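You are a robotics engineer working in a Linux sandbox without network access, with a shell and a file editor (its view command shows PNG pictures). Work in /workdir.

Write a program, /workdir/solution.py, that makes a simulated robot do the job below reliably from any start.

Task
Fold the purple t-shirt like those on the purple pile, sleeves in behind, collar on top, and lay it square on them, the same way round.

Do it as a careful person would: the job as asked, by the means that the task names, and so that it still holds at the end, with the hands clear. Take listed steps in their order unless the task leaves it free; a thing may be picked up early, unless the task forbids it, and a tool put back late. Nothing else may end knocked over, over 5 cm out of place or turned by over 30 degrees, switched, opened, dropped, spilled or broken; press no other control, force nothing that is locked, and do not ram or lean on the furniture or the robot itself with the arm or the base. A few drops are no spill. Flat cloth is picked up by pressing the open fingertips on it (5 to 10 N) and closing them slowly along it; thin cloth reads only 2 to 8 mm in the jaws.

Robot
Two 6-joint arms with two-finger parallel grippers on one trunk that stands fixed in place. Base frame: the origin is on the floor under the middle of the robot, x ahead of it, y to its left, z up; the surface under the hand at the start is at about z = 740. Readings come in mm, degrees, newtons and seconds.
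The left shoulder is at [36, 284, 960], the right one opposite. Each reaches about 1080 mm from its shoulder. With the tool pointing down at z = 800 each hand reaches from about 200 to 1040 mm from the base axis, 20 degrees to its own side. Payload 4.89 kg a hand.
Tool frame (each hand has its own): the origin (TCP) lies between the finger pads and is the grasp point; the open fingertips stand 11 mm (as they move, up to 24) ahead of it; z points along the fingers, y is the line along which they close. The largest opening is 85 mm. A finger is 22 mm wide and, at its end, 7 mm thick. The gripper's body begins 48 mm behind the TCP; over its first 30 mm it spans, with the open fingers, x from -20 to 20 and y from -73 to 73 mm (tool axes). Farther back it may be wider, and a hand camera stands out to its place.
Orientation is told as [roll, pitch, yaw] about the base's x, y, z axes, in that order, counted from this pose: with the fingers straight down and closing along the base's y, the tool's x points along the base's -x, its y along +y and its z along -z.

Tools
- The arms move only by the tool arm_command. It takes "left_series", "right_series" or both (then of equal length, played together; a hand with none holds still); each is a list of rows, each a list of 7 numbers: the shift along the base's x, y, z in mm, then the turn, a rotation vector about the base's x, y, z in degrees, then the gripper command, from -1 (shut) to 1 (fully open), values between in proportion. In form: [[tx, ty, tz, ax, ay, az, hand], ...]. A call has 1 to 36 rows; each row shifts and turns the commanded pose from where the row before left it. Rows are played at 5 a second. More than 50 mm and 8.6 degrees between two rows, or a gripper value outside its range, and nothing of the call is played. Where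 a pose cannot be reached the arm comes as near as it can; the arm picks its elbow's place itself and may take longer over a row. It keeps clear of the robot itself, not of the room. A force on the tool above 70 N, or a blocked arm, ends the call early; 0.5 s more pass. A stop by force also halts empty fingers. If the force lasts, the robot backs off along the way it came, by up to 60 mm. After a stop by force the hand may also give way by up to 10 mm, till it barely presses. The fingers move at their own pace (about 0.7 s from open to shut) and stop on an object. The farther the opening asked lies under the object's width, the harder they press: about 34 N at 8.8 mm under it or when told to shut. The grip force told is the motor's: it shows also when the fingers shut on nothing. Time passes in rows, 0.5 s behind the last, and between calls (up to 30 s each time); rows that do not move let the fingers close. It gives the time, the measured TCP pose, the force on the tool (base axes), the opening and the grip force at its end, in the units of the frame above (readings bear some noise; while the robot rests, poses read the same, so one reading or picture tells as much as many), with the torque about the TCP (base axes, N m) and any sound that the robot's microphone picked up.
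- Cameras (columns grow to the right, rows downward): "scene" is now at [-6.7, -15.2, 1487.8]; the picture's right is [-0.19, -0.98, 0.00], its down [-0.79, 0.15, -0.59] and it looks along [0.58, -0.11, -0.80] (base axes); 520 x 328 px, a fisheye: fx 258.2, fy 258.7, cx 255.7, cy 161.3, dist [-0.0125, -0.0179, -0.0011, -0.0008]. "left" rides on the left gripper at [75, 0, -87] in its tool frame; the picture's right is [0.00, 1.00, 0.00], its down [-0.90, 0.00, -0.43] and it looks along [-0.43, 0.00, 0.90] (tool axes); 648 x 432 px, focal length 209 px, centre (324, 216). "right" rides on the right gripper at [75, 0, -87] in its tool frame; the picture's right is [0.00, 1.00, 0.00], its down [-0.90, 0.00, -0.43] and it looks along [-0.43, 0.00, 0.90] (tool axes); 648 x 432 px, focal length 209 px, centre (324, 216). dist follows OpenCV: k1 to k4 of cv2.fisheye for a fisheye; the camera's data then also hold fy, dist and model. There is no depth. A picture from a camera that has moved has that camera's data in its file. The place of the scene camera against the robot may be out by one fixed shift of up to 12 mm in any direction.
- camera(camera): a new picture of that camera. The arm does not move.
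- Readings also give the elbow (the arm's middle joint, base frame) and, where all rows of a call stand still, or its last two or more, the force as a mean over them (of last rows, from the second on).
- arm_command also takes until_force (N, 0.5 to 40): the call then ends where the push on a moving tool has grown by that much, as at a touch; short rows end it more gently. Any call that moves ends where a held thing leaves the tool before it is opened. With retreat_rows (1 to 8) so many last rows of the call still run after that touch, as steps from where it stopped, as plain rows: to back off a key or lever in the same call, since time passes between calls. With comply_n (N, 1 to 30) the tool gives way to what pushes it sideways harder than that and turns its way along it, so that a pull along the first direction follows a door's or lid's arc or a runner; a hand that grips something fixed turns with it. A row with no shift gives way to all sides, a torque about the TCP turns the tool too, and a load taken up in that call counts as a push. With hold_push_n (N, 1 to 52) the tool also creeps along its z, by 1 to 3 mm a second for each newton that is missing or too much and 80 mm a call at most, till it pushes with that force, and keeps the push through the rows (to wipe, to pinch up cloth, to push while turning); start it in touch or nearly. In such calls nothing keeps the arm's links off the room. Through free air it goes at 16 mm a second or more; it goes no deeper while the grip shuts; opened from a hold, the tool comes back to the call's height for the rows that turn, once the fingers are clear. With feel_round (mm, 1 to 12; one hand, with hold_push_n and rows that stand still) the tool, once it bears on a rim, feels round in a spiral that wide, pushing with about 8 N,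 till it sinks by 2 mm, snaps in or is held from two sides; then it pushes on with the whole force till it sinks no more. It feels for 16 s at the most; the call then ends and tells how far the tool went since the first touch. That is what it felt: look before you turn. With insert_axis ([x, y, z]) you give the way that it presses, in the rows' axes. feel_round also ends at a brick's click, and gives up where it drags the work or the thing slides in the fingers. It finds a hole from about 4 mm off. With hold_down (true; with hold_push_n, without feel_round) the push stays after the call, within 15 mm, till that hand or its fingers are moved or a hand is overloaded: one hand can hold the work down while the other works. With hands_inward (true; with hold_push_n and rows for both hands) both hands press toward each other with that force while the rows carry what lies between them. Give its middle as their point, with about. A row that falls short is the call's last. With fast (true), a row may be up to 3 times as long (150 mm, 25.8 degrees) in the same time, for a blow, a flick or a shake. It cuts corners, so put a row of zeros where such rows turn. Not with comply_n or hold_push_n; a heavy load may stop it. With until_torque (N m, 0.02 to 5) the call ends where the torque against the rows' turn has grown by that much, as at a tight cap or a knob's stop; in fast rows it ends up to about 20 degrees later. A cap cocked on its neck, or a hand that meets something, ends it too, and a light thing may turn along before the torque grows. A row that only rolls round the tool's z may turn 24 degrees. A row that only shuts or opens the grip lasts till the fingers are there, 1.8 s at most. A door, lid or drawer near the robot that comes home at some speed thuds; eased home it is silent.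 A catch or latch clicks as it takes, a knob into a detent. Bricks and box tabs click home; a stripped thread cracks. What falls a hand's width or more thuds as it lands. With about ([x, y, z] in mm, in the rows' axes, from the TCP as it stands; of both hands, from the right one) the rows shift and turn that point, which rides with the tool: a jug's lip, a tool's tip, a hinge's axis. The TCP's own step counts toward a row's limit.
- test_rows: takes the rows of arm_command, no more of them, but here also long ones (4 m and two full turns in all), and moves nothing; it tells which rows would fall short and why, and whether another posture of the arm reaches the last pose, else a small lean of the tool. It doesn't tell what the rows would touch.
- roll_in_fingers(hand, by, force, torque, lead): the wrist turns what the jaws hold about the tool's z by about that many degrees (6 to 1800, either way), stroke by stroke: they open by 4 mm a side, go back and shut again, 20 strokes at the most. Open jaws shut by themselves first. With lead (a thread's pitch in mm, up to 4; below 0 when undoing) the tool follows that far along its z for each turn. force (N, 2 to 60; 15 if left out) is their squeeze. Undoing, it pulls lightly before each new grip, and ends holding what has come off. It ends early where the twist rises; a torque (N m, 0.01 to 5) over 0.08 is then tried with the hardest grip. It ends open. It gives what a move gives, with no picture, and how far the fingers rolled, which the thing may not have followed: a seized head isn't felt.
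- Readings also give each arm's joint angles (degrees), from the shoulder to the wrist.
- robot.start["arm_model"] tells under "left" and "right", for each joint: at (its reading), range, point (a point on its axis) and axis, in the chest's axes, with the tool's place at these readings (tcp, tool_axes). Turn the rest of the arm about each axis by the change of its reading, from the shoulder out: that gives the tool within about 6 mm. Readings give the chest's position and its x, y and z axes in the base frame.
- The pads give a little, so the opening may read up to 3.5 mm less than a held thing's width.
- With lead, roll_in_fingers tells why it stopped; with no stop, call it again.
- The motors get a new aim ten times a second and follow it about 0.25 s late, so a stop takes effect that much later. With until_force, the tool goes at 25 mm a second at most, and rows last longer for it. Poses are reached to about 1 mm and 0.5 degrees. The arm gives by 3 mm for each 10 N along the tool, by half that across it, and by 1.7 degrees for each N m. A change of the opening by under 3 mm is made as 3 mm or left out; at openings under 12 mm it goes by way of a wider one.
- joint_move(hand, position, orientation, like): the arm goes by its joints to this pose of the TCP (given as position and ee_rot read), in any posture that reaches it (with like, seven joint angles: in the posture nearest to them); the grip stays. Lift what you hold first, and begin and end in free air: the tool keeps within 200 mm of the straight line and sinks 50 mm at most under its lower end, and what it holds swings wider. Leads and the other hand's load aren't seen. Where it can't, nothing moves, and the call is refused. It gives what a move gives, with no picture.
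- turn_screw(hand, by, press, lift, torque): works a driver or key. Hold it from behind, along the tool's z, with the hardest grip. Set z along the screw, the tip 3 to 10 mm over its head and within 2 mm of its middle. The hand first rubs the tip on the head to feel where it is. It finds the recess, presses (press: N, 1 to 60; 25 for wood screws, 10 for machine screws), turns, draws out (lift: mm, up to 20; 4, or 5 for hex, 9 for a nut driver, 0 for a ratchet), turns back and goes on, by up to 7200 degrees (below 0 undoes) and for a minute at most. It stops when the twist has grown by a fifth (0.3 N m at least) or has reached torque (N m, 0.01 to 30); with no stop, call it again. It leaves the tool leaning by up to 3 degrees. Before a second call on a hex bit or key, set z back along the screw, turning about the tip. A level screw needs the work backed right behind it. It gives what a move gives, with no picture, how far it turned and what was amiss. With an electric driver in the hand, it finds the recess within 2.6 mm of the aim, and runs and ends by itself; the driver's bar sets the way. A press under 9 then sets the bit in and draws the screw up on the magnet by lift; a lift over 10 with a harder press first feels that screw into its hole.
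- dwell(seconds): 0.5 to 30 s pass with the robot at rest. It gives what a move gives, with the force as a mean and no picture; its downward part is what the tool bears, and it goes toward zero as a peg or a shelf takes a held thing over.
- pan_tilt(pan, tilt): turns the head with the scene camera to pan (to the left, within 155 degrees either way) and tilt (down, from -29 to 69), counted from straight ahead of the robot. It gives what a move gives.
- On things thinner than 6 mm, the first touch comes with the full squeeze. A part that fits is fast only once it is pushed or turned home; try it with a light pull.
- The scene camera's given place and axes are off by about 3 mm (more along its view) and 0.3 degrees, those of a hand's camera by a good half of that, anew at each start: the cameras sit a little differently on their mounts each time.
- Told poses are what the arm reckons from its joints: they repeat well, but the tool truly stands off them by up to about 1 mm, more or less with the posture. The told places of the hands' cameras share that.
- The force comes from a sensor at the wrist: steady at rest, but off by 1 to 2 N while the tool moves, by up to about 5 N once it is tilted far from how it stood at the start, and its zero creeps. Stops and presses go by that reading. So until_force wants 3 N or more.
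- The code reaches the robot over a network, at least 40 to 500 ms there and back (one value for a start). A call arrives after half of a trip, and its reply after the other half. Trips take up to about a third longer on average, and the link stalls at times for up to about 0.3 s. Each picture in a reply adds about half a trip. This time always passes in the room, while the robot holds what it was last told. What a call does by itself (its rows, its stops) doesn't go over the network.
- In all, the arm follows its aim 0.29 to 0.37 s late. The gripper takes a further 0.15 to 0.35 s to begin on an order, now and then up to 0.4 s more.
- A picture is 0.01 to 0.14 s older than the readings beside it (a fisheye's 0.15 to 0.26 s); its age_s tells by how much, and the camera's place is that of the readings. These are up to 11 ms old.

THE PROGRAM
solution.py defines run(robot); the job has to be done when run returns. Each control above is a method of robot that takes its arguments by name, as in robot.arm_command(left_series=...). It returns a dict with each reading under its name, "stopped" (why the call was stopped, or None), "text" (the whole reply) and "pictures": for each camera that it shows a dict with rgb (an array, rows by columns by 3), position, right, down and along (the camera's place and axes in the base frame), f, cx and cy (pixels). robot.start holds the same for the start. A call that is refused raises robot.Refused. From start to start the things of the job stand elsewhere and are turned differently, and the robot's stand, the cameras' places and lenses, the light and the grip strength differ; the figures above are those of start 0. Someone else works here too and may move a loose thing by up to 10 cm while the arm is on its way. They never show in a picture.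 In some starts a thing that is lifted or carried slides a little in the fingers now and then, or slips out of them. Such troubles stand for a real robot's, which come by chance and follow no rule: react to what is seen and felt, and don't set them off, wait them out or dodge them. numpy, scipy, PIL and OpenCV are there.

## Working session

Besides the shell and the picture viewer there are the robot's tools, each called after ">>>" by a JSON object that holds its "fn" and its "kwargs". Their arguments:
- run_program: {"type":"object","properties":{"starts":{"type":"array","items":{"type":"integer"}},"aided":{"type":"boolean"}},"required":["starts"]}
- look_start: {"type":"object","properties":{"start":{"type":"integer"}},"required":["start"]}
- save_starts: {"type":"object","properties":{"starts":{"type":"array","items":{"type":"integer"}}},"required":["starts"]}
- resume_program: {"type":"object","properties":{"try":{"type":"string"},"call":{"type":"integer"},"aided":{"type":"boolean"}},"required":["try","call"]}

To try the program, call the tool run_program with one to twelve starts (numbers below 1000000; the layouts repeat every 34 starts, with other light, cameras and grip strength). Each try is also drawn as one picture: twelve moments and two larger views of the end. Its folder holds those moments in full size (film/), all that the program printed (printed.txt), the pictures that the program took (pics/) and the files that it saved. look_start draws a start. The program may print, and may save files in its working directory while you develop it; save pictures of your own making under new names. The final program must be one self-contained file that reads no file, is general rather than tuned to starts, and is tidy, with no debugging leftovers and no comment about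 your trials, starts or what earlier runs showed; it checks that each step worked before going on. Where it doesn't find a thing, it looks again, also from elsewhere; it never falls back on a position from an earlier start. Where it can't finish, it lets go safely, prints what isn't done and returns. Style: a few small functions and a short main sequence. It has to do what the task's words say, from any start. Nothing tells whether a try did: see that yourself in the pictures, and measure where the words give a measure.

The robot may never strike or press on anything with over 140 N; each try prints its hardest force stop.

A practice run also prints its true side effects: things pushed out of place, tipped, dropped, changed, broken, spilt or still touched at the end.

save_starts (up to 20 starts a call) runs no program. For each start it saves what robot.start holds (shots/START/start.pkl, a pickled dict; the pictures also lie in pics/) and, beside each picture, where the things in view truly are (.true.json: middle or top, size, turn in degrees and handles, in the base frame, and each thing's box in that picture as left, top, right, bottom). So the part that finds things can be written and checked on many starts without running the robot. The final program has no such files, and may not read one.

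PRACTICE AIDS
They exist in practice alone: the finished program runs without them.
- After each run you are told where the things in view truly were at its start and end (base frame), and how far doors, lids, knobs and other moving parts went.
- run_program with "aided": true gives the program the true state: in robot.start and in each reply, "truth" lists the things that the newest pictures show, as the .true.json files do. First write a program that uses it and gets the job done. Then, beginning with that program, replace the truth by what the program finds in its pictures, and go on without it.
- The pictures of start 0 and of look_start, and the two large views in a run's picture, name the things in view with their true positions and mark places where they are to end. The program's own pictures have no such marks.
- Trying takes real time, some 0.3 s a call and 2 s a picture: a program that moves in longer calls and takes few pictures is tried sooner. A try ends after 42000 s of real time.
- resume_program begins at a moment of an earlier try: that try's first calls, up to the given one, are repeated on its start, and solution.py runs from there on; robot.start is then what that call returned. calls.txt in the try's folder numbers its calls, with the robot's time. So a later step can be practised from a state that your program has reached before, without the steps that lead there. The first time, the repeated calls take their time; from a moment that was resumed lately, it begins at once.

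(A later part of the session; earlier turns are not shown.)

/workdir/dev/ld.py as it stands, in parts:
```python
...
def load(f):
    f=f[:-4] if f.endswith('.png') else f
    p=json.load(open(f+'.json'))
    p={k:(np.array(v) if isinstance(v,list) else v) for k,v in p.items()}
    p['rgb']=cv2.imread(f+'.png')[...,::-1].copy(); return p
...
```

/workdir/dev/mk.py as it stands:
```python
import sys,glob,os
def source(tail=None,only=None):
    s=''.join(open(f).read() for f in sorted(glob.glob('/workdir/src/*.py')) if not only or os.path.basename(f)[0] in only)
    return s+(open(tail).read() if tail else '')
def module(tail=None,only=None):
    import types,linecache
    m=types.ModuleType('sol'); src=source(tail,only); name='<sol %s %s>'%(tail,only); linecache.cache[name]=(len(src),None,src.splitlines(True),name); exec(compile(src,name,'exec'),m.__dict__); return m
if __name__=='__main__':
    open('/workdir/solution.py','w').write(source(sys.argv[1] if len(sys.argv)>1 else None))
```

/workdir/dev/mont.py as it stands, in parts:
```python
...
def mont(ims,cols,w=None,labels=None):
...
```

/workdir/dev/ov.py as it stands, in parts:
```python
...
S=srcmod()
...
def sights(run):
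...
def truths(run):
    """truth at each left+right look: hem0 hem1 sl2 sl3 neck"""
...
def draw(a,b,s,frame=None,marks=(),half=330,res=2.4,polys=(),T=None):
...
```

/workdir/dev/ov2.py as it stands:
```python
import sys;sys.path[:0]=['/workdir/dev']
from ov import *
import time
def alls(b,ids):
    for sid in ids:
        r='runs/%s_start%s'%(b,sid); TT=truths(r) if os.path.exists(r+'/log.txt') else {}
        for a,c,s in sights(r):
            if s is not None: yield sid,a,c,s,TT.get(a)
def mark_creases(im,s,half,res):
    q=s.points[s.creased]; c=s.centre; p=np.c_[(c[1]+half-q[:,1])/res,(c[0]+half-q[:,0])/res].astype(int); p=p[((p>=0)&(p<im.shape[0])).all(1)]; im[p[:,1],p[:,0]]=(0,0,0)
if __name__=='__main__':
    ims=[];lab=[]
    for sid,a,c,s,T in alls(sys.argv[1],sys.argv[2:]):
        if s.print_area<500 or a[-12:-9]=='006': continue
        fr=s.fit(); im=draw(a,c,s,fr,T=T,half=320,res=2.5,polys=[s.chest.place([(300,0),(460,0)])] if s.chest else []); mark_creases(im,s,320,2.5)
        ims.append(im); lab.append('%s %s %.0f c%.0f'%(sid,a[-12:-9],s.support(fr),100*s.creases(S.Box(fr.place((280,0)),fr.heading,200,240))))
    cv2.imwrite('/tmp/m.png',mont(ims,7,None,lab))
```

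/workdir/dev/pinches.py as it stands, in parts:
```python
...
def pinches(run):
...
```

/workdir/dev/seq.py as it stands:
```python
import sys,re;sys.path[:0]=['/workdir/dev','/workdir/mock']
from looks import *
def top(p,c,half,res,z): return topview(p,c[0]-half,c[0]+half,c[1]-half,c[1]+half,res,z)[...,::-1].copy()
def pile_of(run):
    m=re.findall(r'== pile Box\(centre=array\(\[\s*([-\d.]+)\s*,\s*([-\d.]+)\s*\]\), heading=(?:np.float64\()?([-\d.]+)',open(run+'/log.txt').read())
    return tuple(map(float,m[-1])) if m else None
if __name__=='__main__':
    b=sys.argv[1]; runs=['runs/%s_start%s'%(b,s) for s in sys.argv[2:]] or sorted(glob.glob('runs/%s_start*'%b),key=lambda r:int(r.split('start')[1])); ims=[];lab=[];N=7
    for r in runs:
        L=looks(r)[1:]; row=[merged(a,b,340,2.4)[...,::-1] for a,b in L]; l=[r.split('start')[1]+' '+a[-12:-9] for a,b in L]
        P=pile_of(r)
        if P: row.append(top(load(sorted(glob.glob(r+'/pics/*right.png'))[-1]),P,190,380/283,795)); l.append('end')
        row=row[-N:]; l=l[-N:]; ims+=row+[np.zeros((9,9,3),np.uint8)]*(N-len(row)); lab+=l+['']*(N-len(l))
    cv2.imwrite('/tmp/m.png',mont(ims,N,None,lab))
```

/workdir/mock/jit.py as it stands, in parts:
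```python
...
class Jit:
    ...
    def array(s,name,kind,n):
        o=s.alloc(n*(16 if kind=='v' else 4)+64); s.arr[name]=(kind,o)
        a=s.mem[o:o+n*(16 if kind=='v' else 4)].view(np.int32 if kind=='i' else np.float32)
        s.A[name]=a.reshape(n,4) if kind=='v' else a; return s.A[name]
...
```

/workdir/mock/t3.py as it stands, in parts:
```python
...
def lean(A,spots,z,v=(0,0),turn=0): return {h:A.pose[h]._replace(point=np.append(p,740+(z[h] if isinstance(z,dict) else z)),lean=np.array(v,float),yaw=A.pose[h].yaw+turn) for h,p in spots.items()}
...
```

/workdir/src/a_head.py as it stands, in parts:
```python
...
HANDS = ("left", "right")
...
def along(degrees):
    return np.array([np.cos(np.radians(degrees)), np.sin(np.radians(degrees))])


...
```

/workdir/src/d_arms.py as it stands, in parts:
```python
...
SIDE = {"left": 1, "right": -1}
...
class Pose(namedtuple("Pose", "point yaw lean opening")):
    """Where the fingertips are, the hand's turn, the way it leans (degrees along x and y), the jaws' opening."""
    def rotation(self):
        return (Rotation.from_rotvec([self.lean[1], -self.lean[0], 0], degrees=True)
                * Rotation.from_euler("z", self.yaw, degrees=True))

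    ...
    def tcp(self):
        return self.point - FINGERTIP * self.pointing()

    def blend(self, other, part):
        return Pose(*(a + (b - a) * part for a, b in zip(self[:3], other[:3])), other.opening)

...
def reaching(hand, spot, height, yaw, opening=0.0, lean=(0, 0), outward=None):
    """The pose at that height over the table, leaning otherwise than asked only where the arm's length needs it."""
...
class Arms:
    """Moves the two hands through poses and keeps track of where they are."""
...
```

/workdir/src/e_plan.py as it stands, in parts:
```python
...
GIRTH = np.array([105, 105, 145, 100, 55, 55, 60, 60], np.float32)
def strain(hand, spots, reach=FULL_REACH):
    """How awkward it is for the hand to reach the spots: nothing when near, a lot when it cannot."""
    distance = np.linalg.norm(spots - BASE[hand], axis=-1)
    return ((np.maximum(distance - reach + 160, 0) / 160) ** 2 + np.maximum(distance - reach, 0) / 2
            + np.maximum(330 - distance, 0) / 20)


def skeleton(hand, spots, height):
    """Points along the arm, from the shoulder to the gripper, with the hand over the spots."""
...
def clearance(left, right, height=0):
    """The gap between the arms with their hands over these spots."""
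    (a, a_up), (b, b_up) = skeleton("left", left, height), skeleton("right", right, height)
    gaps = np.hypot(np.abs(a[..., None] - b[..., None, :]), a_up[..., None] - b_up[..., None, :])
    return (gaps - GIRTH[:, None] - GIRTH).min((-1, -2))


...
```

```bash
cd /workdir; python3 - <<'E'
import re,glob
for b in('012','013'):
  print(b)
  for r in sorted(glob.glob('runs/%s_start*'%b))[:9]:
    L=[l for l in open(r+'/log.txt') if l.startswith('#') and ' t=' in l]; out=[]
    for a,c in zip(L,L[1:]):
        oa=list(map(float,re.findall(r'o ([\d.]+)\)',a))); oc=list(map(float,re.findall(r'o ([\d.]+)\)',c)))
        if min(oa)>20 and min(oc)<15:
            t=lambda l:float(re.search(r't=([\d.]+)',l)[1]); z=lambda l:[int(x) for x in re.findall(r'[lr]\(\S+ \S+ (\d+)\|',l)]; F=lambda l:re.findall(r'F \S+ \S+ (\S+)\|',l)
            out.append('%.1fs z%s>%s F%s o%s'%(t(c)-t(a),z(a),z(c),'/'.join(F(c)),oc))
    print(r[5:],' | '.join(out[:4]))
E
grep -E "^#|^==" runs/013_start26/log.txt | grep -v camera | sed -n 24,45p | cut -c1-200;  grep -E "^#|^==" runs/013_start13/log.txt | grep -v camera | cut -c1-200 | sed -n 3,16p
```

```text
012
012_start0 6.7s z[771, 770]>[770, 768] F7/8 o[4.8, 4.5] | 6.7s z[771, 769]>[768, 766] F7/8 o[3.5, 4.0] | 6.6s z[771, 770]>[766, 767] F7/8 o[3.2, 4.0] | 6.6s z[770, 770]>[767, 766] F7/6 o[3.5, 4.8]
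012_start11 3.8s z[772, 771]>[770, 768] F7/6 o[4.0, 3.2] | 3.3s z[770, 770]>[767, 766] F7/8 o[4.0, 2.3] | 6.3s z[769, 771]>[769, 768] F8/6 o[3.6, 4.9] | 2.1s z[770, 770]>[770, 766] F6/8 o[3.2, 3.2]
012_start15 6.2s z[772, 771]>[770, 768] F7/7 o[4.0, 3.6] | 3.8s z[770, 771]>[769, 769] F7/6 o[4.4, 2.8] | 3.3s z[770, 770]>[766, 767] F7/8 o[3.6, 3.2] | 6.2s z[770, 770]>[767, 767] F7/8 o[3.6, 5.2]
012_start17 2.2s z[772, 770]>[770, 768] F6/8 o[4.3, 2.8] | 6.3s z[770, 771]>[766, 768] F8/7 o[3.2, 4.1] | 2.3s z[771, 770]>[768, 766] F7/7 o[4.1, 2.8] | 2.3s z[771, 771]>[769, 766] F7/6 o[3.6, 3.2]
012_start2 3.8s z[771, 770]>[769, 768] F8/7 o[4.5, 2.9] | 2.2s z[771, 772]>[767, 769] F8/6 o[3.5, 3.5] | 2.2s z[770, 771]>[766, 768] F8/7 o[2.4, 4.0] | 6.4s z[771, 771]>[768, 767] F6/7 o[4.5, 4.0]
012_start22 6.4s z[771, 771]>[770, 768] F7/7 o[4.4, 4.4] | 6.3s z[770, 770]>[768, 766] F7/8 o[7.1, 3.9] | 6.4s z[771, 771]>[766, 768] F6/7 o[3.2, 3.2] | 6.3s z[771, 770]>[769, 768] F7/7 o[4.4, 3.9]
012_start24 3.3s z[772, 771]>[771, 768] F7/7 o[3.5, 3.5] | 6.4s z[770, 770]>[768, 768] F7/7 o[4.3, 5.1] | 6.5s z[770, 770]>[766, 766] F4/9 o[3.1, 3.5] | 3.5s z[770, 770]>[766, 766] F8/8 o[2.7, 3.1]
012_start26 6.4s z[770, 770]>[770, 768] F6/7 o[4.3, 4.8] | 6.7s z[770, 771]>[768, 769] F7/8 o[6.4, 4.1] | 6.5s z[770, 770]>[768, 765] F7/8 o[3.6, 3.2] | 2.4s z[770, 771]>[766, 767] F13/8 o[2.8, 3.6]
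012_start30 6.3s z[771, 770]>[770, 768] F6/7 o[4.8, 4.0] | 6.4s z[770, 770]>[768, 765] F7/6 o[6.4, 3.2] | 6.4s z[771, 771]>[767, 766] F8/7 o[3.6, 2.0] | 6.3s z[770, 770]>[766, 766] F7/7 o[4.4, 3.6]
013
013_start0 4.1s z[772, 770]>[770, 768] F7/6 o[4.5, 2.8] | 6.7s z[770, 771]>[768, 766] F7/7 o[4.5, 4.0]
013_start11 4.1s z[771, 772]>[770, 768] F7/8 o[4.0, 2.9] | 3.6s z[770, 771]>[767, 766] F7/7 o[5.2, 3.2] | 3.3s z[769, 774]>[767, 768] F4/7 o[3.2, 4.0]
013_start13 6.5s z[770, 770]>[770, 768] F7/7 o[5.2, 3.6] | 6.6s z[769, 771]>[765, 769] F7/6 o[5.2, 3.2]
013_start15 2.0s z[770, 772]>[770, 768] F7/8 o[4.4, 2.8] | 2.0s z[770, 771]>[769, 769] F8/9 o[3.6, 4.4] | 6.2s z[772, 771]>[766, 767] F7/7 o[3.2, 2.4]
013_start17 2.3s z[772, 771]>[770, 768] F6/8 o[4.3, 3.2] | 6.3s z[769, 770]>[768, 766] F7/6 o[4.3, 3.2] | 3.9s z[770, 770]>[768, 766] F7/7 o[5.2, 3.2] | 3.1s z[770, 770]>[767, 766] F6/6 o[3.6, 2.8]
013_start2 6.4s z[771, 770]>[769, 768] F7/6 o[4.0, 2.9] | 6.4s z[772, 770]>[768, 766] F6/6 o[4.0, 4.8] | 3.2s z[769, 770]>[766, 766] F6/8 o[2.4, 3.2]
013_start22 6.4s z[771, 771]>[770, 768] F6/8 o[3.9, 3.9] | 2.2s z[770, 769]>[767, 768] F8/6 o[5.3, 3.7] | 6.4s z[770, 770]>[766, 766] F7/7 o[3.2, 4.4]
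013_start24 6.4s z[772, 771]>[771, 768] F7/7 o[3.1, 3.5] | 6.4s z[771, 771]>[766, 767] F7/7 o[3.9, 3.1] | 6.5s z[770, 770]>[766, 767] F8/9 o[3.5, 4.3]
013_start26 6.4s z[770, 771]>[769, 768] F8/7 o[4.3, 4.1] | 2.3s z[770, 771]>[767, 766] F8/7 o[3.6, 3.6] | 2.2s z[946, 941]>[934, 931] F0/0 o[0.0, 0.0] | 2.3s z[948, 940]>[938, 930] F0/0 o[0.0, 0.0]
#23 arm_co  t=55.0 real=3737 l(611 237 1300|0 1 63|F 1 -2 -0|o 3.6) r(662 20 1298|-11 10 157|F -2 2 1|o 3.6) stopped in row 2 (right hand): the force on the tool changed by as much as was asked; the c
== print pixels 6
== lay 0.0 Box(centre=array([391.9, 380.3]), heading=-30, length=0, width=0) 1 213.57113472991549
#25 arm_co  t=61.4 real=4243 l(445 472 772|0 -0 18|F 0 -1 0|o 3.6) r(339 287 772|0 0 114|F 1 1 -0|o 3.6) 
#26 arm_co  t=63.0 real=4392 l(445 473 772|0 -0 18|F 0 0 -0|o 34.4) r(339 286 772|0 0 114|F 0 -0 -1|o 34.4) 
#27 arm_co  t=64.4 real=4441 l(446 473 886|-0 -0 18|F 0 0 -0|o 34.4) r(339 287 886|0 0 114|F 0 -0 -1|o 34.4) 
#28 arm_co  t=68.4 real=4454 l(583 400 1192|-0 1 -90|F -0 -0 -0|o 85.3) r(582 139 1191|-1 -1 90|F -0 -0 0|o 85.3) 
== LOOK 2 area 127975.0 print 4062.5 support 595 Box(centre=array([379.7, 438.6]), heading=-24.290476308857187, length=0, width=0)
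== side 1 [2.1 1.2 1.2 0.1 5.2 1.6]
== side -1 [0.3 0.  0.4 0.1 0.1 1.6]
== holds [(2.8, 400), (2.9, 455), (3.6, 400), (11.0, 510), (11.1, 510)]
#32 arm_co  t=74.5 real=4481 l(740 260 946|0 0 -130|F -0 0 0|o 40.5) r(350 231 941|0 0 -43|F -0 -1 0|o 40.0) 
#33 arm_co  t=76.7 real=4492 l(740 261 934|0 0 -130|F 0 0 0|o 0.0) r(350 231 931|0 0 -43|F -0 -0 0|o 0.0) 
== TROUBLE a pinch missed the cloth
#34 arm_co  t=78.4 real=4498 l(740 261 934|0 0 -130|F -0 0 0|o 34.0) r(350 231 931|0 0 -43|F -0 -0 0|o 34.0) 
#35 arm_co  t=79.4 real=4502 l(740 261 969|0 0 -130|F 0 -0 -0|o 34.0) r(350 230 940|0 0 -43|F -0 0 -1|o 34.0) 
#36 arm_co  t=84.2 real=4519 l(577 445 1192|-0 -0 -90|F -0 0 0|o 85.3) r(574 182 1192|-6 -5 90|F -0 -0 0|o 85.3) 
== LOOK 3 area 127968.75 print 3956.25 support 590 Box(centre=array([381. , 439.3]), heading=-24.719954286284022, length=0, width=0)
== side 1 [2.  1.2 1.2 0.1 5.1 1.6]
== side -1 [0.2 0.  0.4 0.1 0.5 1.6]
== holds [(3.0, 400), (3.1, 455), (3.7, 400), (6.4, 490), (9.0, 400)]
#40 arm_co  t=90.2 real=4546 l(736 268 948|-0 0 -129|F -0 0 -0|o 40.5) r(349 239 940|1 -0 -42|F 0 0 0|o 39.6) 
#1 pan_ti  t=1.3 real=3 l(526 341 1015|-0 0 0|F -0 0 -0|o 85.2) r(543 -138 997|0 0 0|F -0 0 0|o 85.2) 
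#4 arm_co  t=6.8 real=23 l(741 192 1192|0 0 -90|F -1 0 0|o 85.2) r(740 -68 1192|-2 -1 90|F -1 -0 0|o 85.2) 
== LOOK 0 area 34731.25 print 187.5 support 272 Box(centre=array([1092.3,  -90.7]), heading=135.51387643905218, length=0, width=0)
== holds [(8.0, 510)]
#8 arm_co  t=12.3 real=103 l(742 163 770|0 -0 -6|F -1 0 3|o 40.4) r(745 -40 770|-0 0 18|F -1 1 0|o 40.4) 
#9 arm_co  t=18.8 real=1087 l(742 163 770|-0 -0 -6|F 0 -1 7|o 5.2) r(745 -40 768|0 -0 18|F -2 3 7|o 3.6) 
#10 arm_co  t=22.2 real=1424 l(689 143 1318|-1 -8 -6|F -1 0 -1|o 4.8) r(686 -48 1316|1 -14 18|F -0 0 0|o 3.6) 
#11 arm_co  t=28.8 real=2009 l(691 273 1321|-0 -3 -6|F -0 -2 -0|o 5.2) r(690 -178 1320|-0 -6 18|F -0 2 -0|o 3.6) stopped in row 12 (right hand): the force on the tool changed by as much as was asked; 
== print pixels 20
== lay 7.2 Box(centre=array([ 432.4, -257.3]), heading=45, length=0, width=0) 1 442.79663299746767
#13 arm_co  t=35.9 real=2705 l(277 -100 772|0 -0 39|F 1 -0 0|o 4.8) r(589 -414 772|-0 -0 62|F -2 2 0|o 3.6) 
#14 arm_co  t=37.9 real=2936 l(276 -100 772|0 0 39|F 0 0 -0|o 34.0) r(589 -414 772|-0 0 62|F -0 1 0|o 33.5) 
#15 arm_co  t=39.4 real=3091 l(276 -100 887|0 0 39|F -0 -0 0|o 34.0) r(589 -414 887|-0 0 62|F -1 0 0|o 33.5) 
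#16 arm_co  t=43.8 real=3147 l(588 29 1193|-0 -0 -90|F 0 -0 -0|o 85.2) r(588 -231 1192|0 0 90|F -2 0 -0|o 85.2) 
```

```bash
cd /workdir; for s in 5 17; do grep -A12 "== plan" runs/013_start$s/log.txt | grep -v camera | cut -c1-230; done; grep -A4 "^#32 " runs/013_start26/log.txt | cut -c1-420
cat > /tmp/r4.py <<'E'
import sys;sys.path[:0]=['/workdir/dev']
from ov2 import *
ims=[]
for sid,ns in((5,('038','050')),(17,('053','065')),(30,('038',)),(24,('054',))):
    r='runs/013_start%d'%sid; TT=truths(r); P=PN.pinches(r)
    for a,b,s in sights(r):
        if a[-12:-9] in ns: ims.append(draw(a,b,s,None,[h[0] for n,i,lk,h,w in P if lk[0]==a],half=300,res=1.0,T=TT.get(a)))
cv2.imwrite('/tmp/m.png',mont(ims,3))
E
rm -f /tmp/m.png; python3 /tmp/r4.py
```

```text
== plan 1.492282426489746 Box(centre=array([838., 374.]), heading=230, length=0, width=0) -1 ['right', 'left']
#32 arm_co  t=73.3 real=4824 l(475 440 771|0 0 26|F 1 1 -0|o 40.0) r(637 79 771|-0 -0 117|F 0 -0 -0|o 28.9) 
     T 665 525 742 | 423 413 742 | 551 117 741 | 872 272 741 N 746 92 742 {'top_z': 769.0, 'lies_open': 0.84}
#33 arm_co  t=76.6 real=5212 l(474 440 767|-0 0 26|F 0 1 7|o 2.2) r(637 80 766|-0 0 117|F -1 -0 7|o 3.3) 
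     T 665 525 742 | 417 434 748 | 551 119 741 | 872 272 741 N 745 93 742 {'top_z': 769.0, 'lies_open': 0.83}
#34 arm_co  t=84.9 real=6077 l(909 290 769|8 18 -37|F 0 2 1|o 2.2) r(665 -11 767|35 -2 52|F -1 0 4|o 3.0) 
     T 729 449 759 | 880 346 746 | 583 111 762 | 478 290 743 N 544 47 742 {'top_z': 773.0, 'lies_open': 0.69}
#35 arm_co  t=86.5 real=6259 l(909 290 770|8 17 -37|F 1 2 1|o 24.4) r(665 -11 767|35 -2 52|F -2 1 5|o 24.4) 
     T 729 449 759 | 879 346 749 | 583 113 762 | 478 290 743 N 543 47 742 {'top_z': 771.0, 'lies_open': 0.7}
#36 arm_co  t=89.5 real=6397 l(911 286 883|0 0 -38|F 1 1 1|o 24.4) r(670 -17 880|-0 0 53|F 0 -1 -0|o 24.1) 
     T 729 450 758 | 881 348 747 | 583 113 762 | 478 290 743 N 543 47 742 {'top_z': 768.0, 'lies_open': 0.7}
#37 arm_co  t=92.3 real=6406 l(652 360 1192|0 -0 -90|F 0 1 0|o 85.1) r(649 100 1192|-5 -3 90|F -1 -1 -0|o 85.1) 
== plan 0.04367622059437592 Box(centre=array([790.4, 193.2]), heading=190, length=0, width=0) 1 ['right', 'left']
#44 arm_co  t=96.9 real=6415 l(707 460 770|-0 -0 -35|F -0 0 -1|o 40.0) r(476 124 770|0 0 57|F 0 -0 1|o 28.0) 
#45 arm_co  t=100.0 real=6732 l(707 459 767|-0 -0 -35|F -1 -0 6|o 3.6) r(477 124 766|-0 0 57|F 1 -1 6|o 2.8) 
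     T 765 441 749 | 523 570 743 | 471 229 741 | 640 94 755 N 381 141 744 {'top_z': 763.0, 'lies_open': 0.73}
#46 arm_co  t=107.9 real=7292 l(755 304 771|1 -35 -80|F -1 -4 12|o 3.6) r(358 233 767|-35 1 10|F 1 -1 0|o 2.8) 
     T 792 250 763 | 823 120 754 | 513 -100 747 | 442 79 757 N 351 134 744 {'top_z': 778.0, 'lies_open': 0.65}
#47 arm_co  t=110.7 real=7348 l(756 305 772|1 -35 -80|F -2 -2 0|o 23.7) r(358 234 768|-35 1 10|F 1 0 2|o 23.9) 
     T 791 245 765 | 823 121 754 | 513 -100 747 | 442 78 754 N 350 133 742 {'top_z': 776.0, 'lies_open': 0.65}
#48 arm_co  t=111.6 real=7363 l(750 324 796|0 -35 -80|F -2 -1 0|o 23.7) r(356 250 791|-35 1 10|F 1 0 -0|o 23.7) 
     ! right hand out of reach, approached as far as the arm can: row 1 (row 1: the arm would meet the other arm; short by 4.0 mm and 0.0 degrees)
     T 791 244 765 | 823 121 754 | 513 -100 747 | 442 78 754 N 350 132 742 {'top_z': 775.0, 'lies_open': 0.65}
#49 arm_co  t=115.0 real=7372 l(572 234 1192|0 0 -90|F -0 0 -1|o 85.3) r(572 -26 1192|0 -0 90|F 0 0 0|o 85.3) 
#32 arm_co  t=74.5 real=4481 l(740 260 946|0 0 -130|F -0 0 0|o 40.5) r(350 231 941|0 0 -43|F -0 -1 0|o 40.0) 
     ! left hand out of reach, approached as far as the arm can: row 17 (row 17: the arm would meet the other arm; short by 7.0 mm and 1.0 degrees)
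#33 arm_co  t=76.7 real=4492 l(740 261 934|0 0 -130|F 0 0 0|o 0.0) r(350 231 931|0 0 -43|F -0 -0 0|o 0.0) 
== TROUBLE a pinch missed the cloth
#34 arm_co  t=78.4 real=4498 l(740 261 934|0 0 -130|F -0 0 0|o 34.0) r(350 231 931|0 0 -43|F -0 -0 0|o 34.0) 
```

View /tmp/m.png

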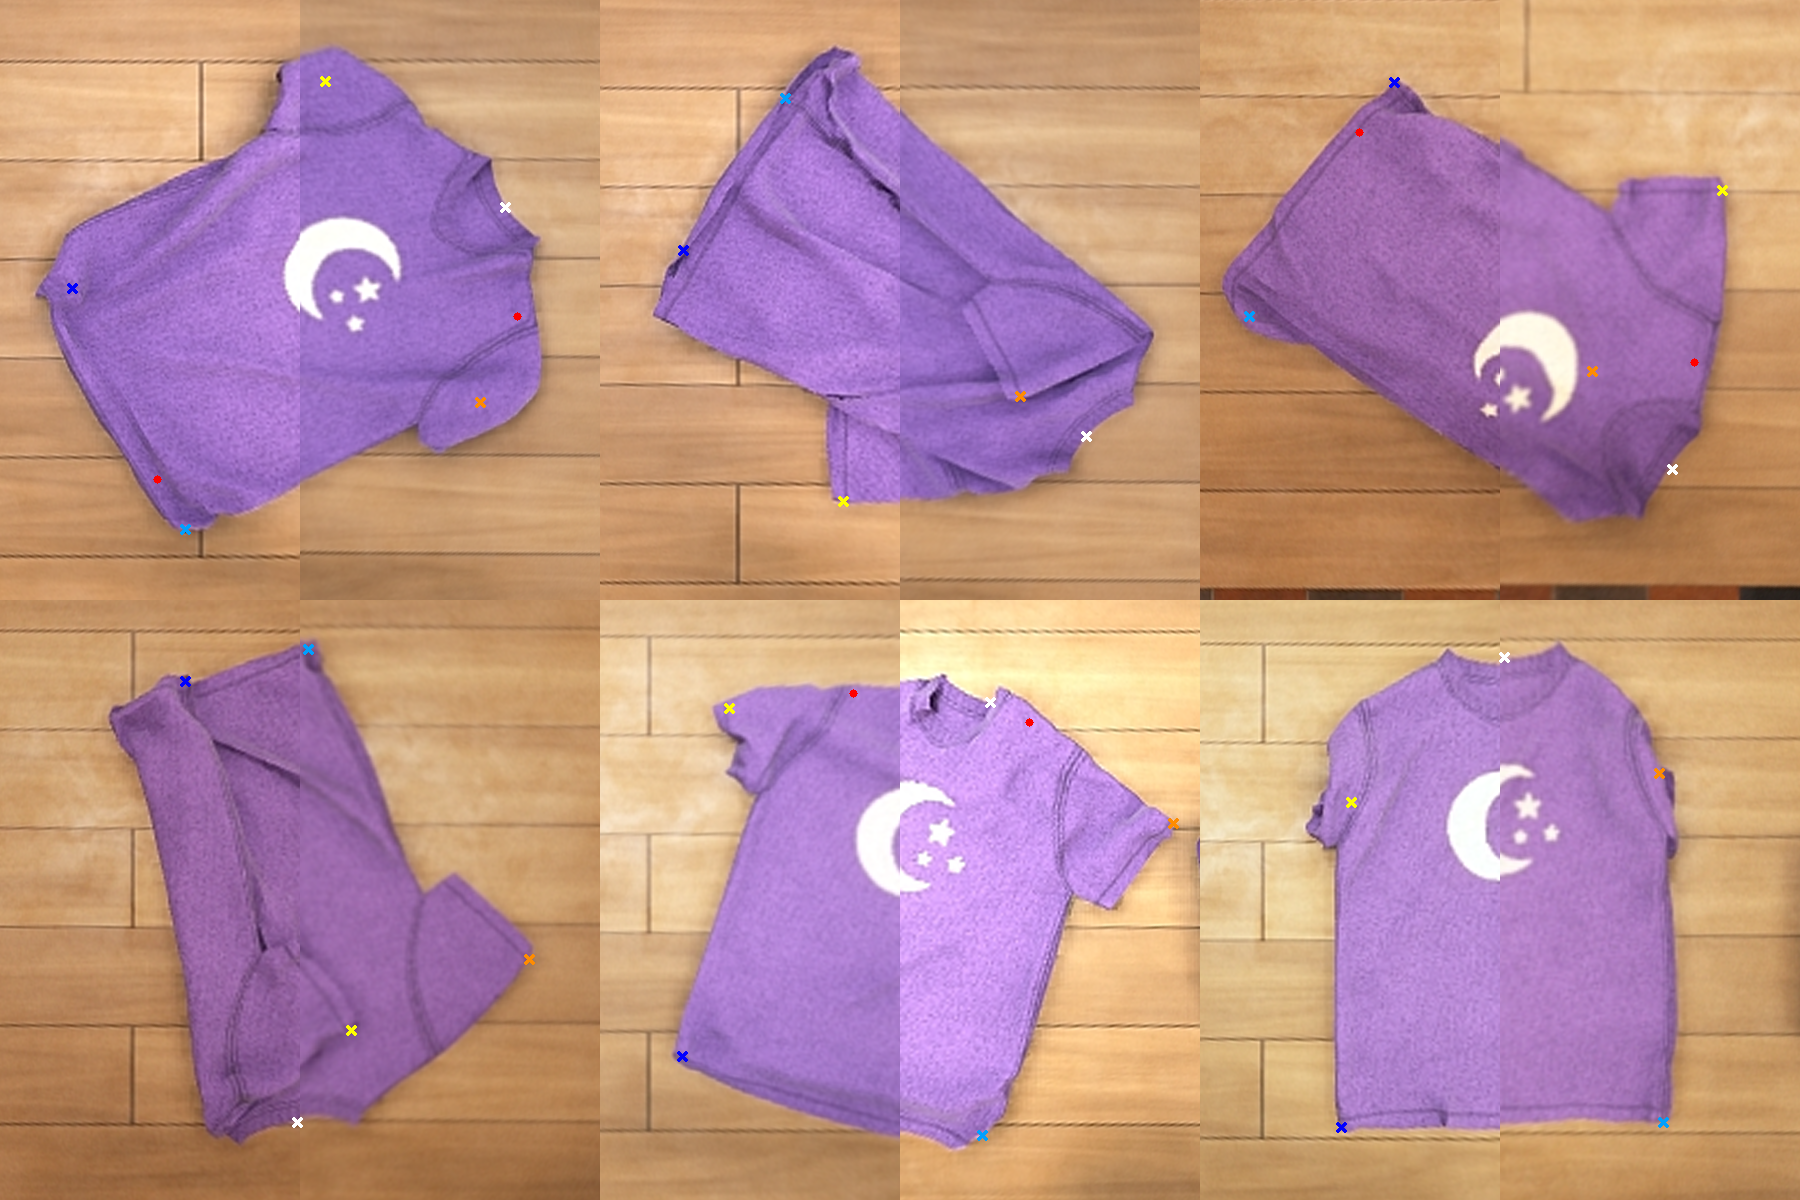

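```bash
cd /workdir; python3 - <<'E'
import re,glob,numpy as np
for b in ('012','013'):
    iv=[]
    for r in sorted(glob.glob('runs/%s_start*'%b)):
        L=[(float(m[1]),float(m[2]),l) for l in open(r+'/log.txt') if (m:=re.match(r'#\d+ .* t=([\d.]+) real=(\d+)',l))]
        for a,c in zip(L,L[1:]):
            if c[0]-a[0]>0.9 and (c[1]-a[1])/(c[0]-a[0])>8: iv.append((a[1],c[1],(c[1]-a[1])/(c[0]-a[0]),min(map(float,re.findall(r'o ([\d.]+)\)',c[2])))<10))
    iv=np.array(iv); out={}
    for a,c,s,h in iv:
        if h:
            n=np.mean([((iv[:,0]<t)&(iv[:,1]>t)).sum() for t in np.linspace(a+1,c-1,9)]); out.setdefault(int(round(n)),[]).append(s)
    print(b,{k:(len(v),round(np.median(v))) for k,v in sorted(out.items())})
E
ls runs; grep -l -i "test_rows" runs/*/calls.txt | head; grep -h -i -m6 -E "fall short|would|posture" runs/00[1-6]*/printed.txt | cut -c1-400 | head -12; cat dev/layouts.py
```

```text
012 {1: (4, 24), 2: (14, 25), 3: (2, 18), 4: (2, 18), 5: (2, 18), 6: (5, 22), 7: (7, 27), 8: (9, 29), 9: (7, 34), 10: (22, 40), 11: (54, 40), 12: (124, 65)}
013 {6: (1, 71), 7: (3, 89), 8: (3, 102), 9: (4, 92), 10: (1, 99), 11: (14, 103), 12: (110, 113)}
002_start1
004_start0
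005_start0
005_start10
005_start2
006_start0
006_start12
006_start4
006_start7
007_start0
007_start11
007_start17
007_start18
007_start21
007_start22
007_start24
007_start26
007_start30
007_start31
007_start4
007_start7
008_start0
008_start10
008_start11
008_start15
008_start2
008_start27
008_start30
008_start33
008_start4
008_start5
008_start8
008_start9
009_start8
010_start2
011_start11
012_start0
012_start11
012_start15
012_start17
012_start2
012_start22
012_start24
012_start26
012_start30
012_start4
012_start5
012_start8
013_start0
013_start11
013_start13
013_start15
013_start17
013_start2
013_start22
013_start24
013_start26
013_start30
013_start5
013_start8
runs/006_start12/calls.txt
runs/006_start7/calls.txt
[200, 100, 0] [-150, 500, 0] left hand would fall short: row 1 (row 1: the arm would meet the other arm; short by 4.0 mm and 0.0 degrees; another posture of the arm reaches the last pose)
170 {'stopped': None, 'text': 'left hand would fall short: row 1 (row 1: joint 3 at its end (1 is at the shoulder); short by 14.0 mm and 0.0 degrees; no clear posture reaches the last pose from here)', 'left hand would fall short': 'row 1 (row 1: joint 3 at its end (1 is at the shoulder); short by 14.0 mm and 0.0 degrees; no clear posture reaches the last pose from here)', 'pictures': {}}
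import sys,pickle,os;sys.path[:0]=['/workdir/dev','/workdir/mock']
from world import *
def all_layouts():
    f='/workdir/dev/layouts.pkl'
    if not os.path.exists(f):
        L=[]
        for n in range(34):
            st,P,tee,T=layout(n); L.append(dict(table=tuple(T),pile=tuple(P[0]),tee=tee))
        pickle.dump(L,open(f,'wb'))
    return pickle.load(open(f,'rb'))
def px(p,k=7.): p=np.asarray(p,float); return np.stack([(1100-p[...,1])/k,(1500-p[...,0])/k],-1).astype(np.int32)
def canvas(l,k=7.):
    im=np.full((int(1600/k),int(1950/k),3),255,np.uint8); T=S0.Box(*l['table']); P=S0.Box(*l['pile'])
    cv2.fillPoly(im,[px(T.corners(),k)],(170,210,240)); cv2.fillPoly(im,[px(P.corners(),k)],(180,60,150)); cv2.line(im,px(P.centre,k),px(P.place((122,0)),k),(255,255,255),1)
    for h,c in zip(HANDS,((255,0,0),(0,0,255))):
        for r in(300,895,1035): cv2.circle(im,px(S0.BASE[h],k),int(r/k),c,1)
    return im
if __name__=='__main__':
    ims=[]
    for n,l in enumerate(all_layouts()):
        im=canvas(l); cv2.fillPoly(im,[px(np.array(l['tee']['corners'])[:,:2])],(220,150,200)); ims.append(im); P=S0.Box(*l['pile'])
        print(n,np.round(P.centre),round(P.heading),'L far/near',[round(np.linalg.norm(P.place(q)-S0.BASE['left'])) for q in((95,80),(-95,80))],'R',[round(np.linalg.norm(P.place(q)-S0.BASE['right'])) for q in((95,-80),(-95,-80))])
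    cv2.imwrite('/tmp/m.png',mont(ims,7,None,range(34)))
```

```bash
cd /workdir
cat > dev/e5.py <<'E'

import pickle
def say(*a): pass
def run(robot):
    A=Arms(robot); R=np.random.RandomState(1); out=[]
    for k in range(420):
        a,b=HANDS[::R.choice([1,-1])]; h=R.choice([10,10,10,150,450])
        while 1:
            p=np.array([R.uniform(280,950),R.uniform(-450,450)]); q=p+along(R.uniform(0,360))*R.uniform(150,500)
            if strain(a,p)<.3 and strain(b,q)<.3 and q[0]>250 and clearance(*(p,q)[::SIDE[a]],h)<-20: break
        park=np.array([q[0]*.5+200,-SIDE[a]*680.]); lean=along(R.uniform(0,360))*R.choice([0,0,30])
        P=reaching(a,p,h,R.uniform(-70,70),40,lean); K=reaching(b,park,h,R.uniform(-70,70),40,lean); Q=reaching(b,q,h,K.yaw,40,lean)
        row=lambda s,e:[*(e.tcp()-s.tcp()),*(e.rotation()*s.rotation().inv()).as_rotvec(degrees=True),0]
        ser={a+'_series':[row(A.pose[a],A.pose[a]),row(A.pose[a],P),row(P,P)],b+'_series':[row(A.pose[b],K),row(K,K),row(K,Q)]}
        try: t=robot.test_rows(**{k:np.array(v,float).tolist() for k,v in ser.items()})['text']
        except robot.Refused as e: t='REF '+str(e)
        out.append((a,b,tuple(P),tuple(K),tuple(Q),t))
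    pickle.dump(out,open('cal.pkl','wb')); print(*[o[-1][:150] for o in out[:6]],sep='\n')
E
python3 dev/mk.py dev/e5.py
```

```text
(no output)
```

>>> {"fn": "run_program", "kwargs": {"starts": [0], "aided": true}}

```text
start 0: the program ran to its end; ended at 177 s after 420 calls; force stops 0; side effects: none; picture: runs/014_start0/film.png
truly, at the start (base frame, mm): purple t-shirt middle [530.0, -15.0, 766.0], its own corners (two of the hem, then the upper outer ends) [[435.0, 20.0, 742.0], [568.0, -80.0, 742.0], [583.0, -57.0, 756.0], [497.0, 57.0, 741.0]], the middle of its top edge [645.0, -64.0, 748.0], 20% lying open; folded purple t-shirt middle [500.0, -315.0, 771.0], turned -76.0 degrees; folded purple t-shirt middle [511.0, -302.0, 750.0], turned -78.0 degrees
truly, at the end (base frame, mm): purple t-shirt middle [530.0, -15.0, 766.0], its own corners (two of the hem, then the upper outer ends) [[435.0, 20.0, 742.0], [568.0, -80.0, 742.0], [583.0, -57.0, 756.0], [497.0, 57.0, 741.0]], the middle of its top edge [645.0, -64.0, 748.0], 20% lying open; folded purple t-shirt middle [500.0, -315.0, 771.0], turned -76.0 degrees; folded purple t-shirt middle [511.0, -302.0, 750.0], turned -78.0 degrees
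left hand would fall short: row 3 (row 3: the arm would meet the other arm; short by 252.0 mm and 0.0 degrees; no clear posture reaches the last pose 
left hand would fall short: row 3 (row 3: the arm would meet the other arm; short by 452.0 mm and 0.0 degrees; another posture of the arm reaches the 
right hand would fall short: row 3 (row 3: the arm would meet the other arm; short by 285.0 mm and 0.0 degrees; another posture of the arm reaches the
left hand would fall short: row 2, 3 (row 2: the arm would meet the other arm; short by 18.0 mm and 1.0 degrees; another posture of the arm reaches th
right hand would fall short: row 3 (row 3: the arm would meet the other arm; short by 160.0 mm and 0.0 degrees; another posture of the arm reaches the
right hand would fall short: row 3 (row 3: the arm would meet the other arm; short by 48.0 mm and 2.0 degrees; no clear posture reaches the last pose
```

```bash
cd /workdir; cat > dev/cal.py <<'E'
import sys,re,pickle;sys.path[:0]=['/workdir/dev']
from ov import *
from scipy.optimize import least_squares
D=pickle.load(open('runs/014_start0/cal.pkl','rb')); B=[];free=[];other=0
for a,b,P,K,Q,t in D:
    P,K,Q=(S.Pose(*x) for x in(P,K,Q)); m=re.search(b+r' hand would fall short: row 3 \(row 3: the arm would meet the other arm; short by ([\d.]+) mm',t)
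    if m and a+' hand' not in t:
        L=np.linalg.norm(Q.tcp()-K.tcp()); B.append({a:P,b:K.blend(Q,1-float(m[1])/L)})
    elif 'short' not in t: free.append({a:P,b:Q})
    else: other+=1
if __name__=='__main__':
    print(len(B),len(free),other)
    up=lambda c:max(np.linalg.norm(p.lean) for p in c.values())<3
    cl=lambda c:float(S.clearance(c['left'].point[:2],c['right'].point[:2],c['left'].point[2]-740))
    for name,X in(('bound',B),('free',free)):
        for u in(1,0): print(name,u,np.percentile([cl(c) for c in X if up(c)==u] or [0],(0,5,25,50,75,95,100)).round())
    st=pickle.load(open('shots/0/start.pkl','rb')); print(st['arm_model']['left'])
E
python3 dev/cal.py
```

```text
303 58 59
bound 1 [-96. -52. -37. -32. -27. -15.  12.]
bound 0 [-130.  -92.  -61.  -40.  -26.    5.   45.]
free 1 [-77. -68. -55. -43. -33. -27. -22.]
free 0 [-91. -76. -49. -34. -25. -21. -20.]
{'at': [10.05, 0.76, 0.0, 96.78, 97.5, 90.07, 10.09], 'range': [[-170.0, 170.0], [-95.0, 112.0], [0.0, 0.0], [2.0, 164.0], [-66.0, 273.0], [-170.0, 170.0], [-175.0, 175.0]], 'point': [[60.0, 420.0, 0.0], [35.9, 284.1, 0.0], [35.9, 284.1, 0.0], [64.4, 412.1, 425.0], [447.0, 344.3, 373.5], [424.8, 219.2, 373.5], [523.2, 201.9, 273.4]], 'axis': [[0.0, 0.0, -1.0], [0.1745, 0.9847, 0.0], [0.0, 0.0, 0.0], [0.1745, 0.9847, 0.0], [-0.1745, -0.9847, 0.0], [0.9847, -0.1745, -0.0008], [0.0005, -0.0013, 1.0]], 'slides': [False, False, False, False, False, False, False], 'tcp': [523.2, 202.1, 131.3], 'tool_axes': [[-1.0, -0.0007, 0.0005], [-0.0007, 1.0, 0.0013], [-0.0005, 0.0013, -1.0]]}
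```

```bash
cd /workdir; cat > /tmp/r5.py <<'E'
import sys;sys.path[:0]=['/workdir/dev']
from cal import *
A=np.array
for l,r,h in(((740,260),(350,231),184),((740,260),(350,231),0),((750,324),(356,250),30),((755,304),(358,233),10)): print(l,r,h,S.clearance(A(l,float),A(r,float),h))
cl=lambda c:float(S.clearance(c['left'].point[:2],c['right'].point[:2],c['left'].point[2]-740))
def pair(c):
    (a,au),(b,bu)=(S.skeleton(h,c[h].point[:2],c[h].point[2]-740) for h in S.HANDS); g=np.hypot(np.abs(a[:,None]-b),au[:,None]-bu)-S.GIRTH[:,None]-S.GIRTH
    return tuple(sorted(map(int,np.unravel_index(g.argmin(),g.shape))))
import collections; d=collections.defaultdict(list)
for c in B:
    if max(np.linalg.norm(p.lean) for p in c.values())<3: d[pair(c)].append(round(cl(c)))
for k in sorted(d): print(k,len(d[k]),np.percentile(d[k],(0,50,100)))
for c in sorted(B,key=lambda c:-cl(c))[:12]: print(round(cl(c)),pair(c),[(c[h].point.round(),round(c[h].yaw),c[h].lean.round()) for h in S.HANDS])
E
python3 /tmp/r5.py;  grep -h "   ! " runs/01[23]_*/log.txt | cut -c1-150 | sort | uniq -c
```

```text
(740, 260) (350, 231) 184 -41.247543
(740, 260) (350, 231) 0 29.320084
(750, 324) (356, 250) 30 14.677032
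(755, 304) (358, 233) 10 24.977966
(2, 5) 2 [-79.  -65.5 -52. ]
(2, 6) 4 [-96. -56. -44.]
(2, 7) 1 [-56. -56. -56.]
(3, 6) 9 [-57. -30.  12.]
(5, 6) 66 [-37. -28.   5.]
(6, 6) 43 [-44. -38. -23.]
(7, 7) 5 [-38. -36. -24.]
45 (5, 6) [(array([ 618.,  409., 1190.]), 40, array([29.,  7.])), (array([ 551.,  316., 1190.]), 65, array([30.,  9.]))]
17 (2, 7) [(array([ 609.,  321., 1190.]), 5, array([-24.,  18.])), (array([ 290.,  153., 1190.]), 55, array([-9., 32.]))]
16 (2, 6) [(array([404.,  12., 890.]), -5, array([-30.,   5.])), (array([720.,  59., 890.]), 1, array([-2., 16.]))]
15 (5, 6) [(array([ 421., -317., 1190.]), 58, array([28., -9.])), (array([ 506., -432., 1190.]), 63, array([28., -9.]))]
14 (2, 5) [(array([559., -22., 750.]), 37, array([-16., -25.])), (array([817.,  50., 750.]), -69, array([  3., -11.]))]
12 (3, 6) [(array([635., 217., 750.]), 37, array([ 0., -0.])), (array([401., 293., 750.]), -30, array([0., 0.]))]
11 (5, 6) [(array([ 475., -215.,  750.]), 52, array([ 0., 30.])), (array([ 548., -352.,  750.]), -4, array([ 0., 30.]))]
8 (3, 6) [(array([628., 333., 750.]), -38, array([0., 0.])), (array([367., 390., 750.]), 25, array([0., 0.]))]
8 (5, 6) [(array([797., -24., 750.]), -54, array([ 16., -25.])), (array([585.,  47., 750.]), -1, array([ 16., -25.]))]
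8 (3, 6) [(array([854.,  70., 890.]), 36, array([30.,  3.])), (array([613., 108., 890.]), 57, array([30.,  3.]))]
5 (5, 6) [(array([ 518., -426.,  750.]), 43, array([29.,  0.])), (array([ 606., -547.,  750.]), -3, array([29.,  6.]))]
5 (5, 6) [(array([414., -31., 890.]), 46, array([-9., 28.])), (array([ 541., -115.,  890.]), 48, array([-9., 28.]))]
      1      ! left hand out of reach, approached as far as the arm can: row 1 (row 1: the arm would meet the other arm; short by 23.0 mm and 4.0 degrees)
      1      ! left hand out of reach, approached as far as the arm can: row 17 (row 17: the arm would meet the other arm; short by 11.0 mm and 1.0 degrees)
      1      ! left hand out of reach, approached as far as the arm can: row 17 (row 17: the arm would meet the other arm; short by 7.0 mm and 1.0 degrees)
      1      ! left hand out of reach, approached as far as the arm can: row 19 (row 19: the arm would meet the other arm; short by 12.0 mm and 1.0 degrees)
      1      ! right hand out of reach, approached as far as the arm can: row 1 (row 1: the arm would meet the other arm; short by 15.0 mm and 0.0 degrees)
      1      ! right hand out of reach, approached as far as the arm can: row 1 (row 1: the arm would meet the other arm; short by 17.0 mm and 0.0 degrees)
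      1      ! right hand out of reach, approached as far as the arm can: row 1 (row 1: the arm would meet the other arm; short by 20.0 mm and 4.0 degrees)
      1      ! right hand out of reach, approached as far as the arm can: row 1 (row 1: the arm would meet the other arm; short by 26.0 mm and 0.0 degrees)
      1      ! right hand out of reach, approached as far as the arm can: row 1 (row 1: the arm would meet the other arm; short by 31.0 mm and 0.0 degrees)
      1      ! right hand out of reach, approached as far as the arm can: row 1 (row 1: the arm would meet the other arm; short by 4.0 mm and 0.0 degrees)
      1      ! right hand out of reach, approached as far as the arm can: row 4 (row 4: the arm would meet the other arm; short by 6.0 mm and 0.0 degrees)
```

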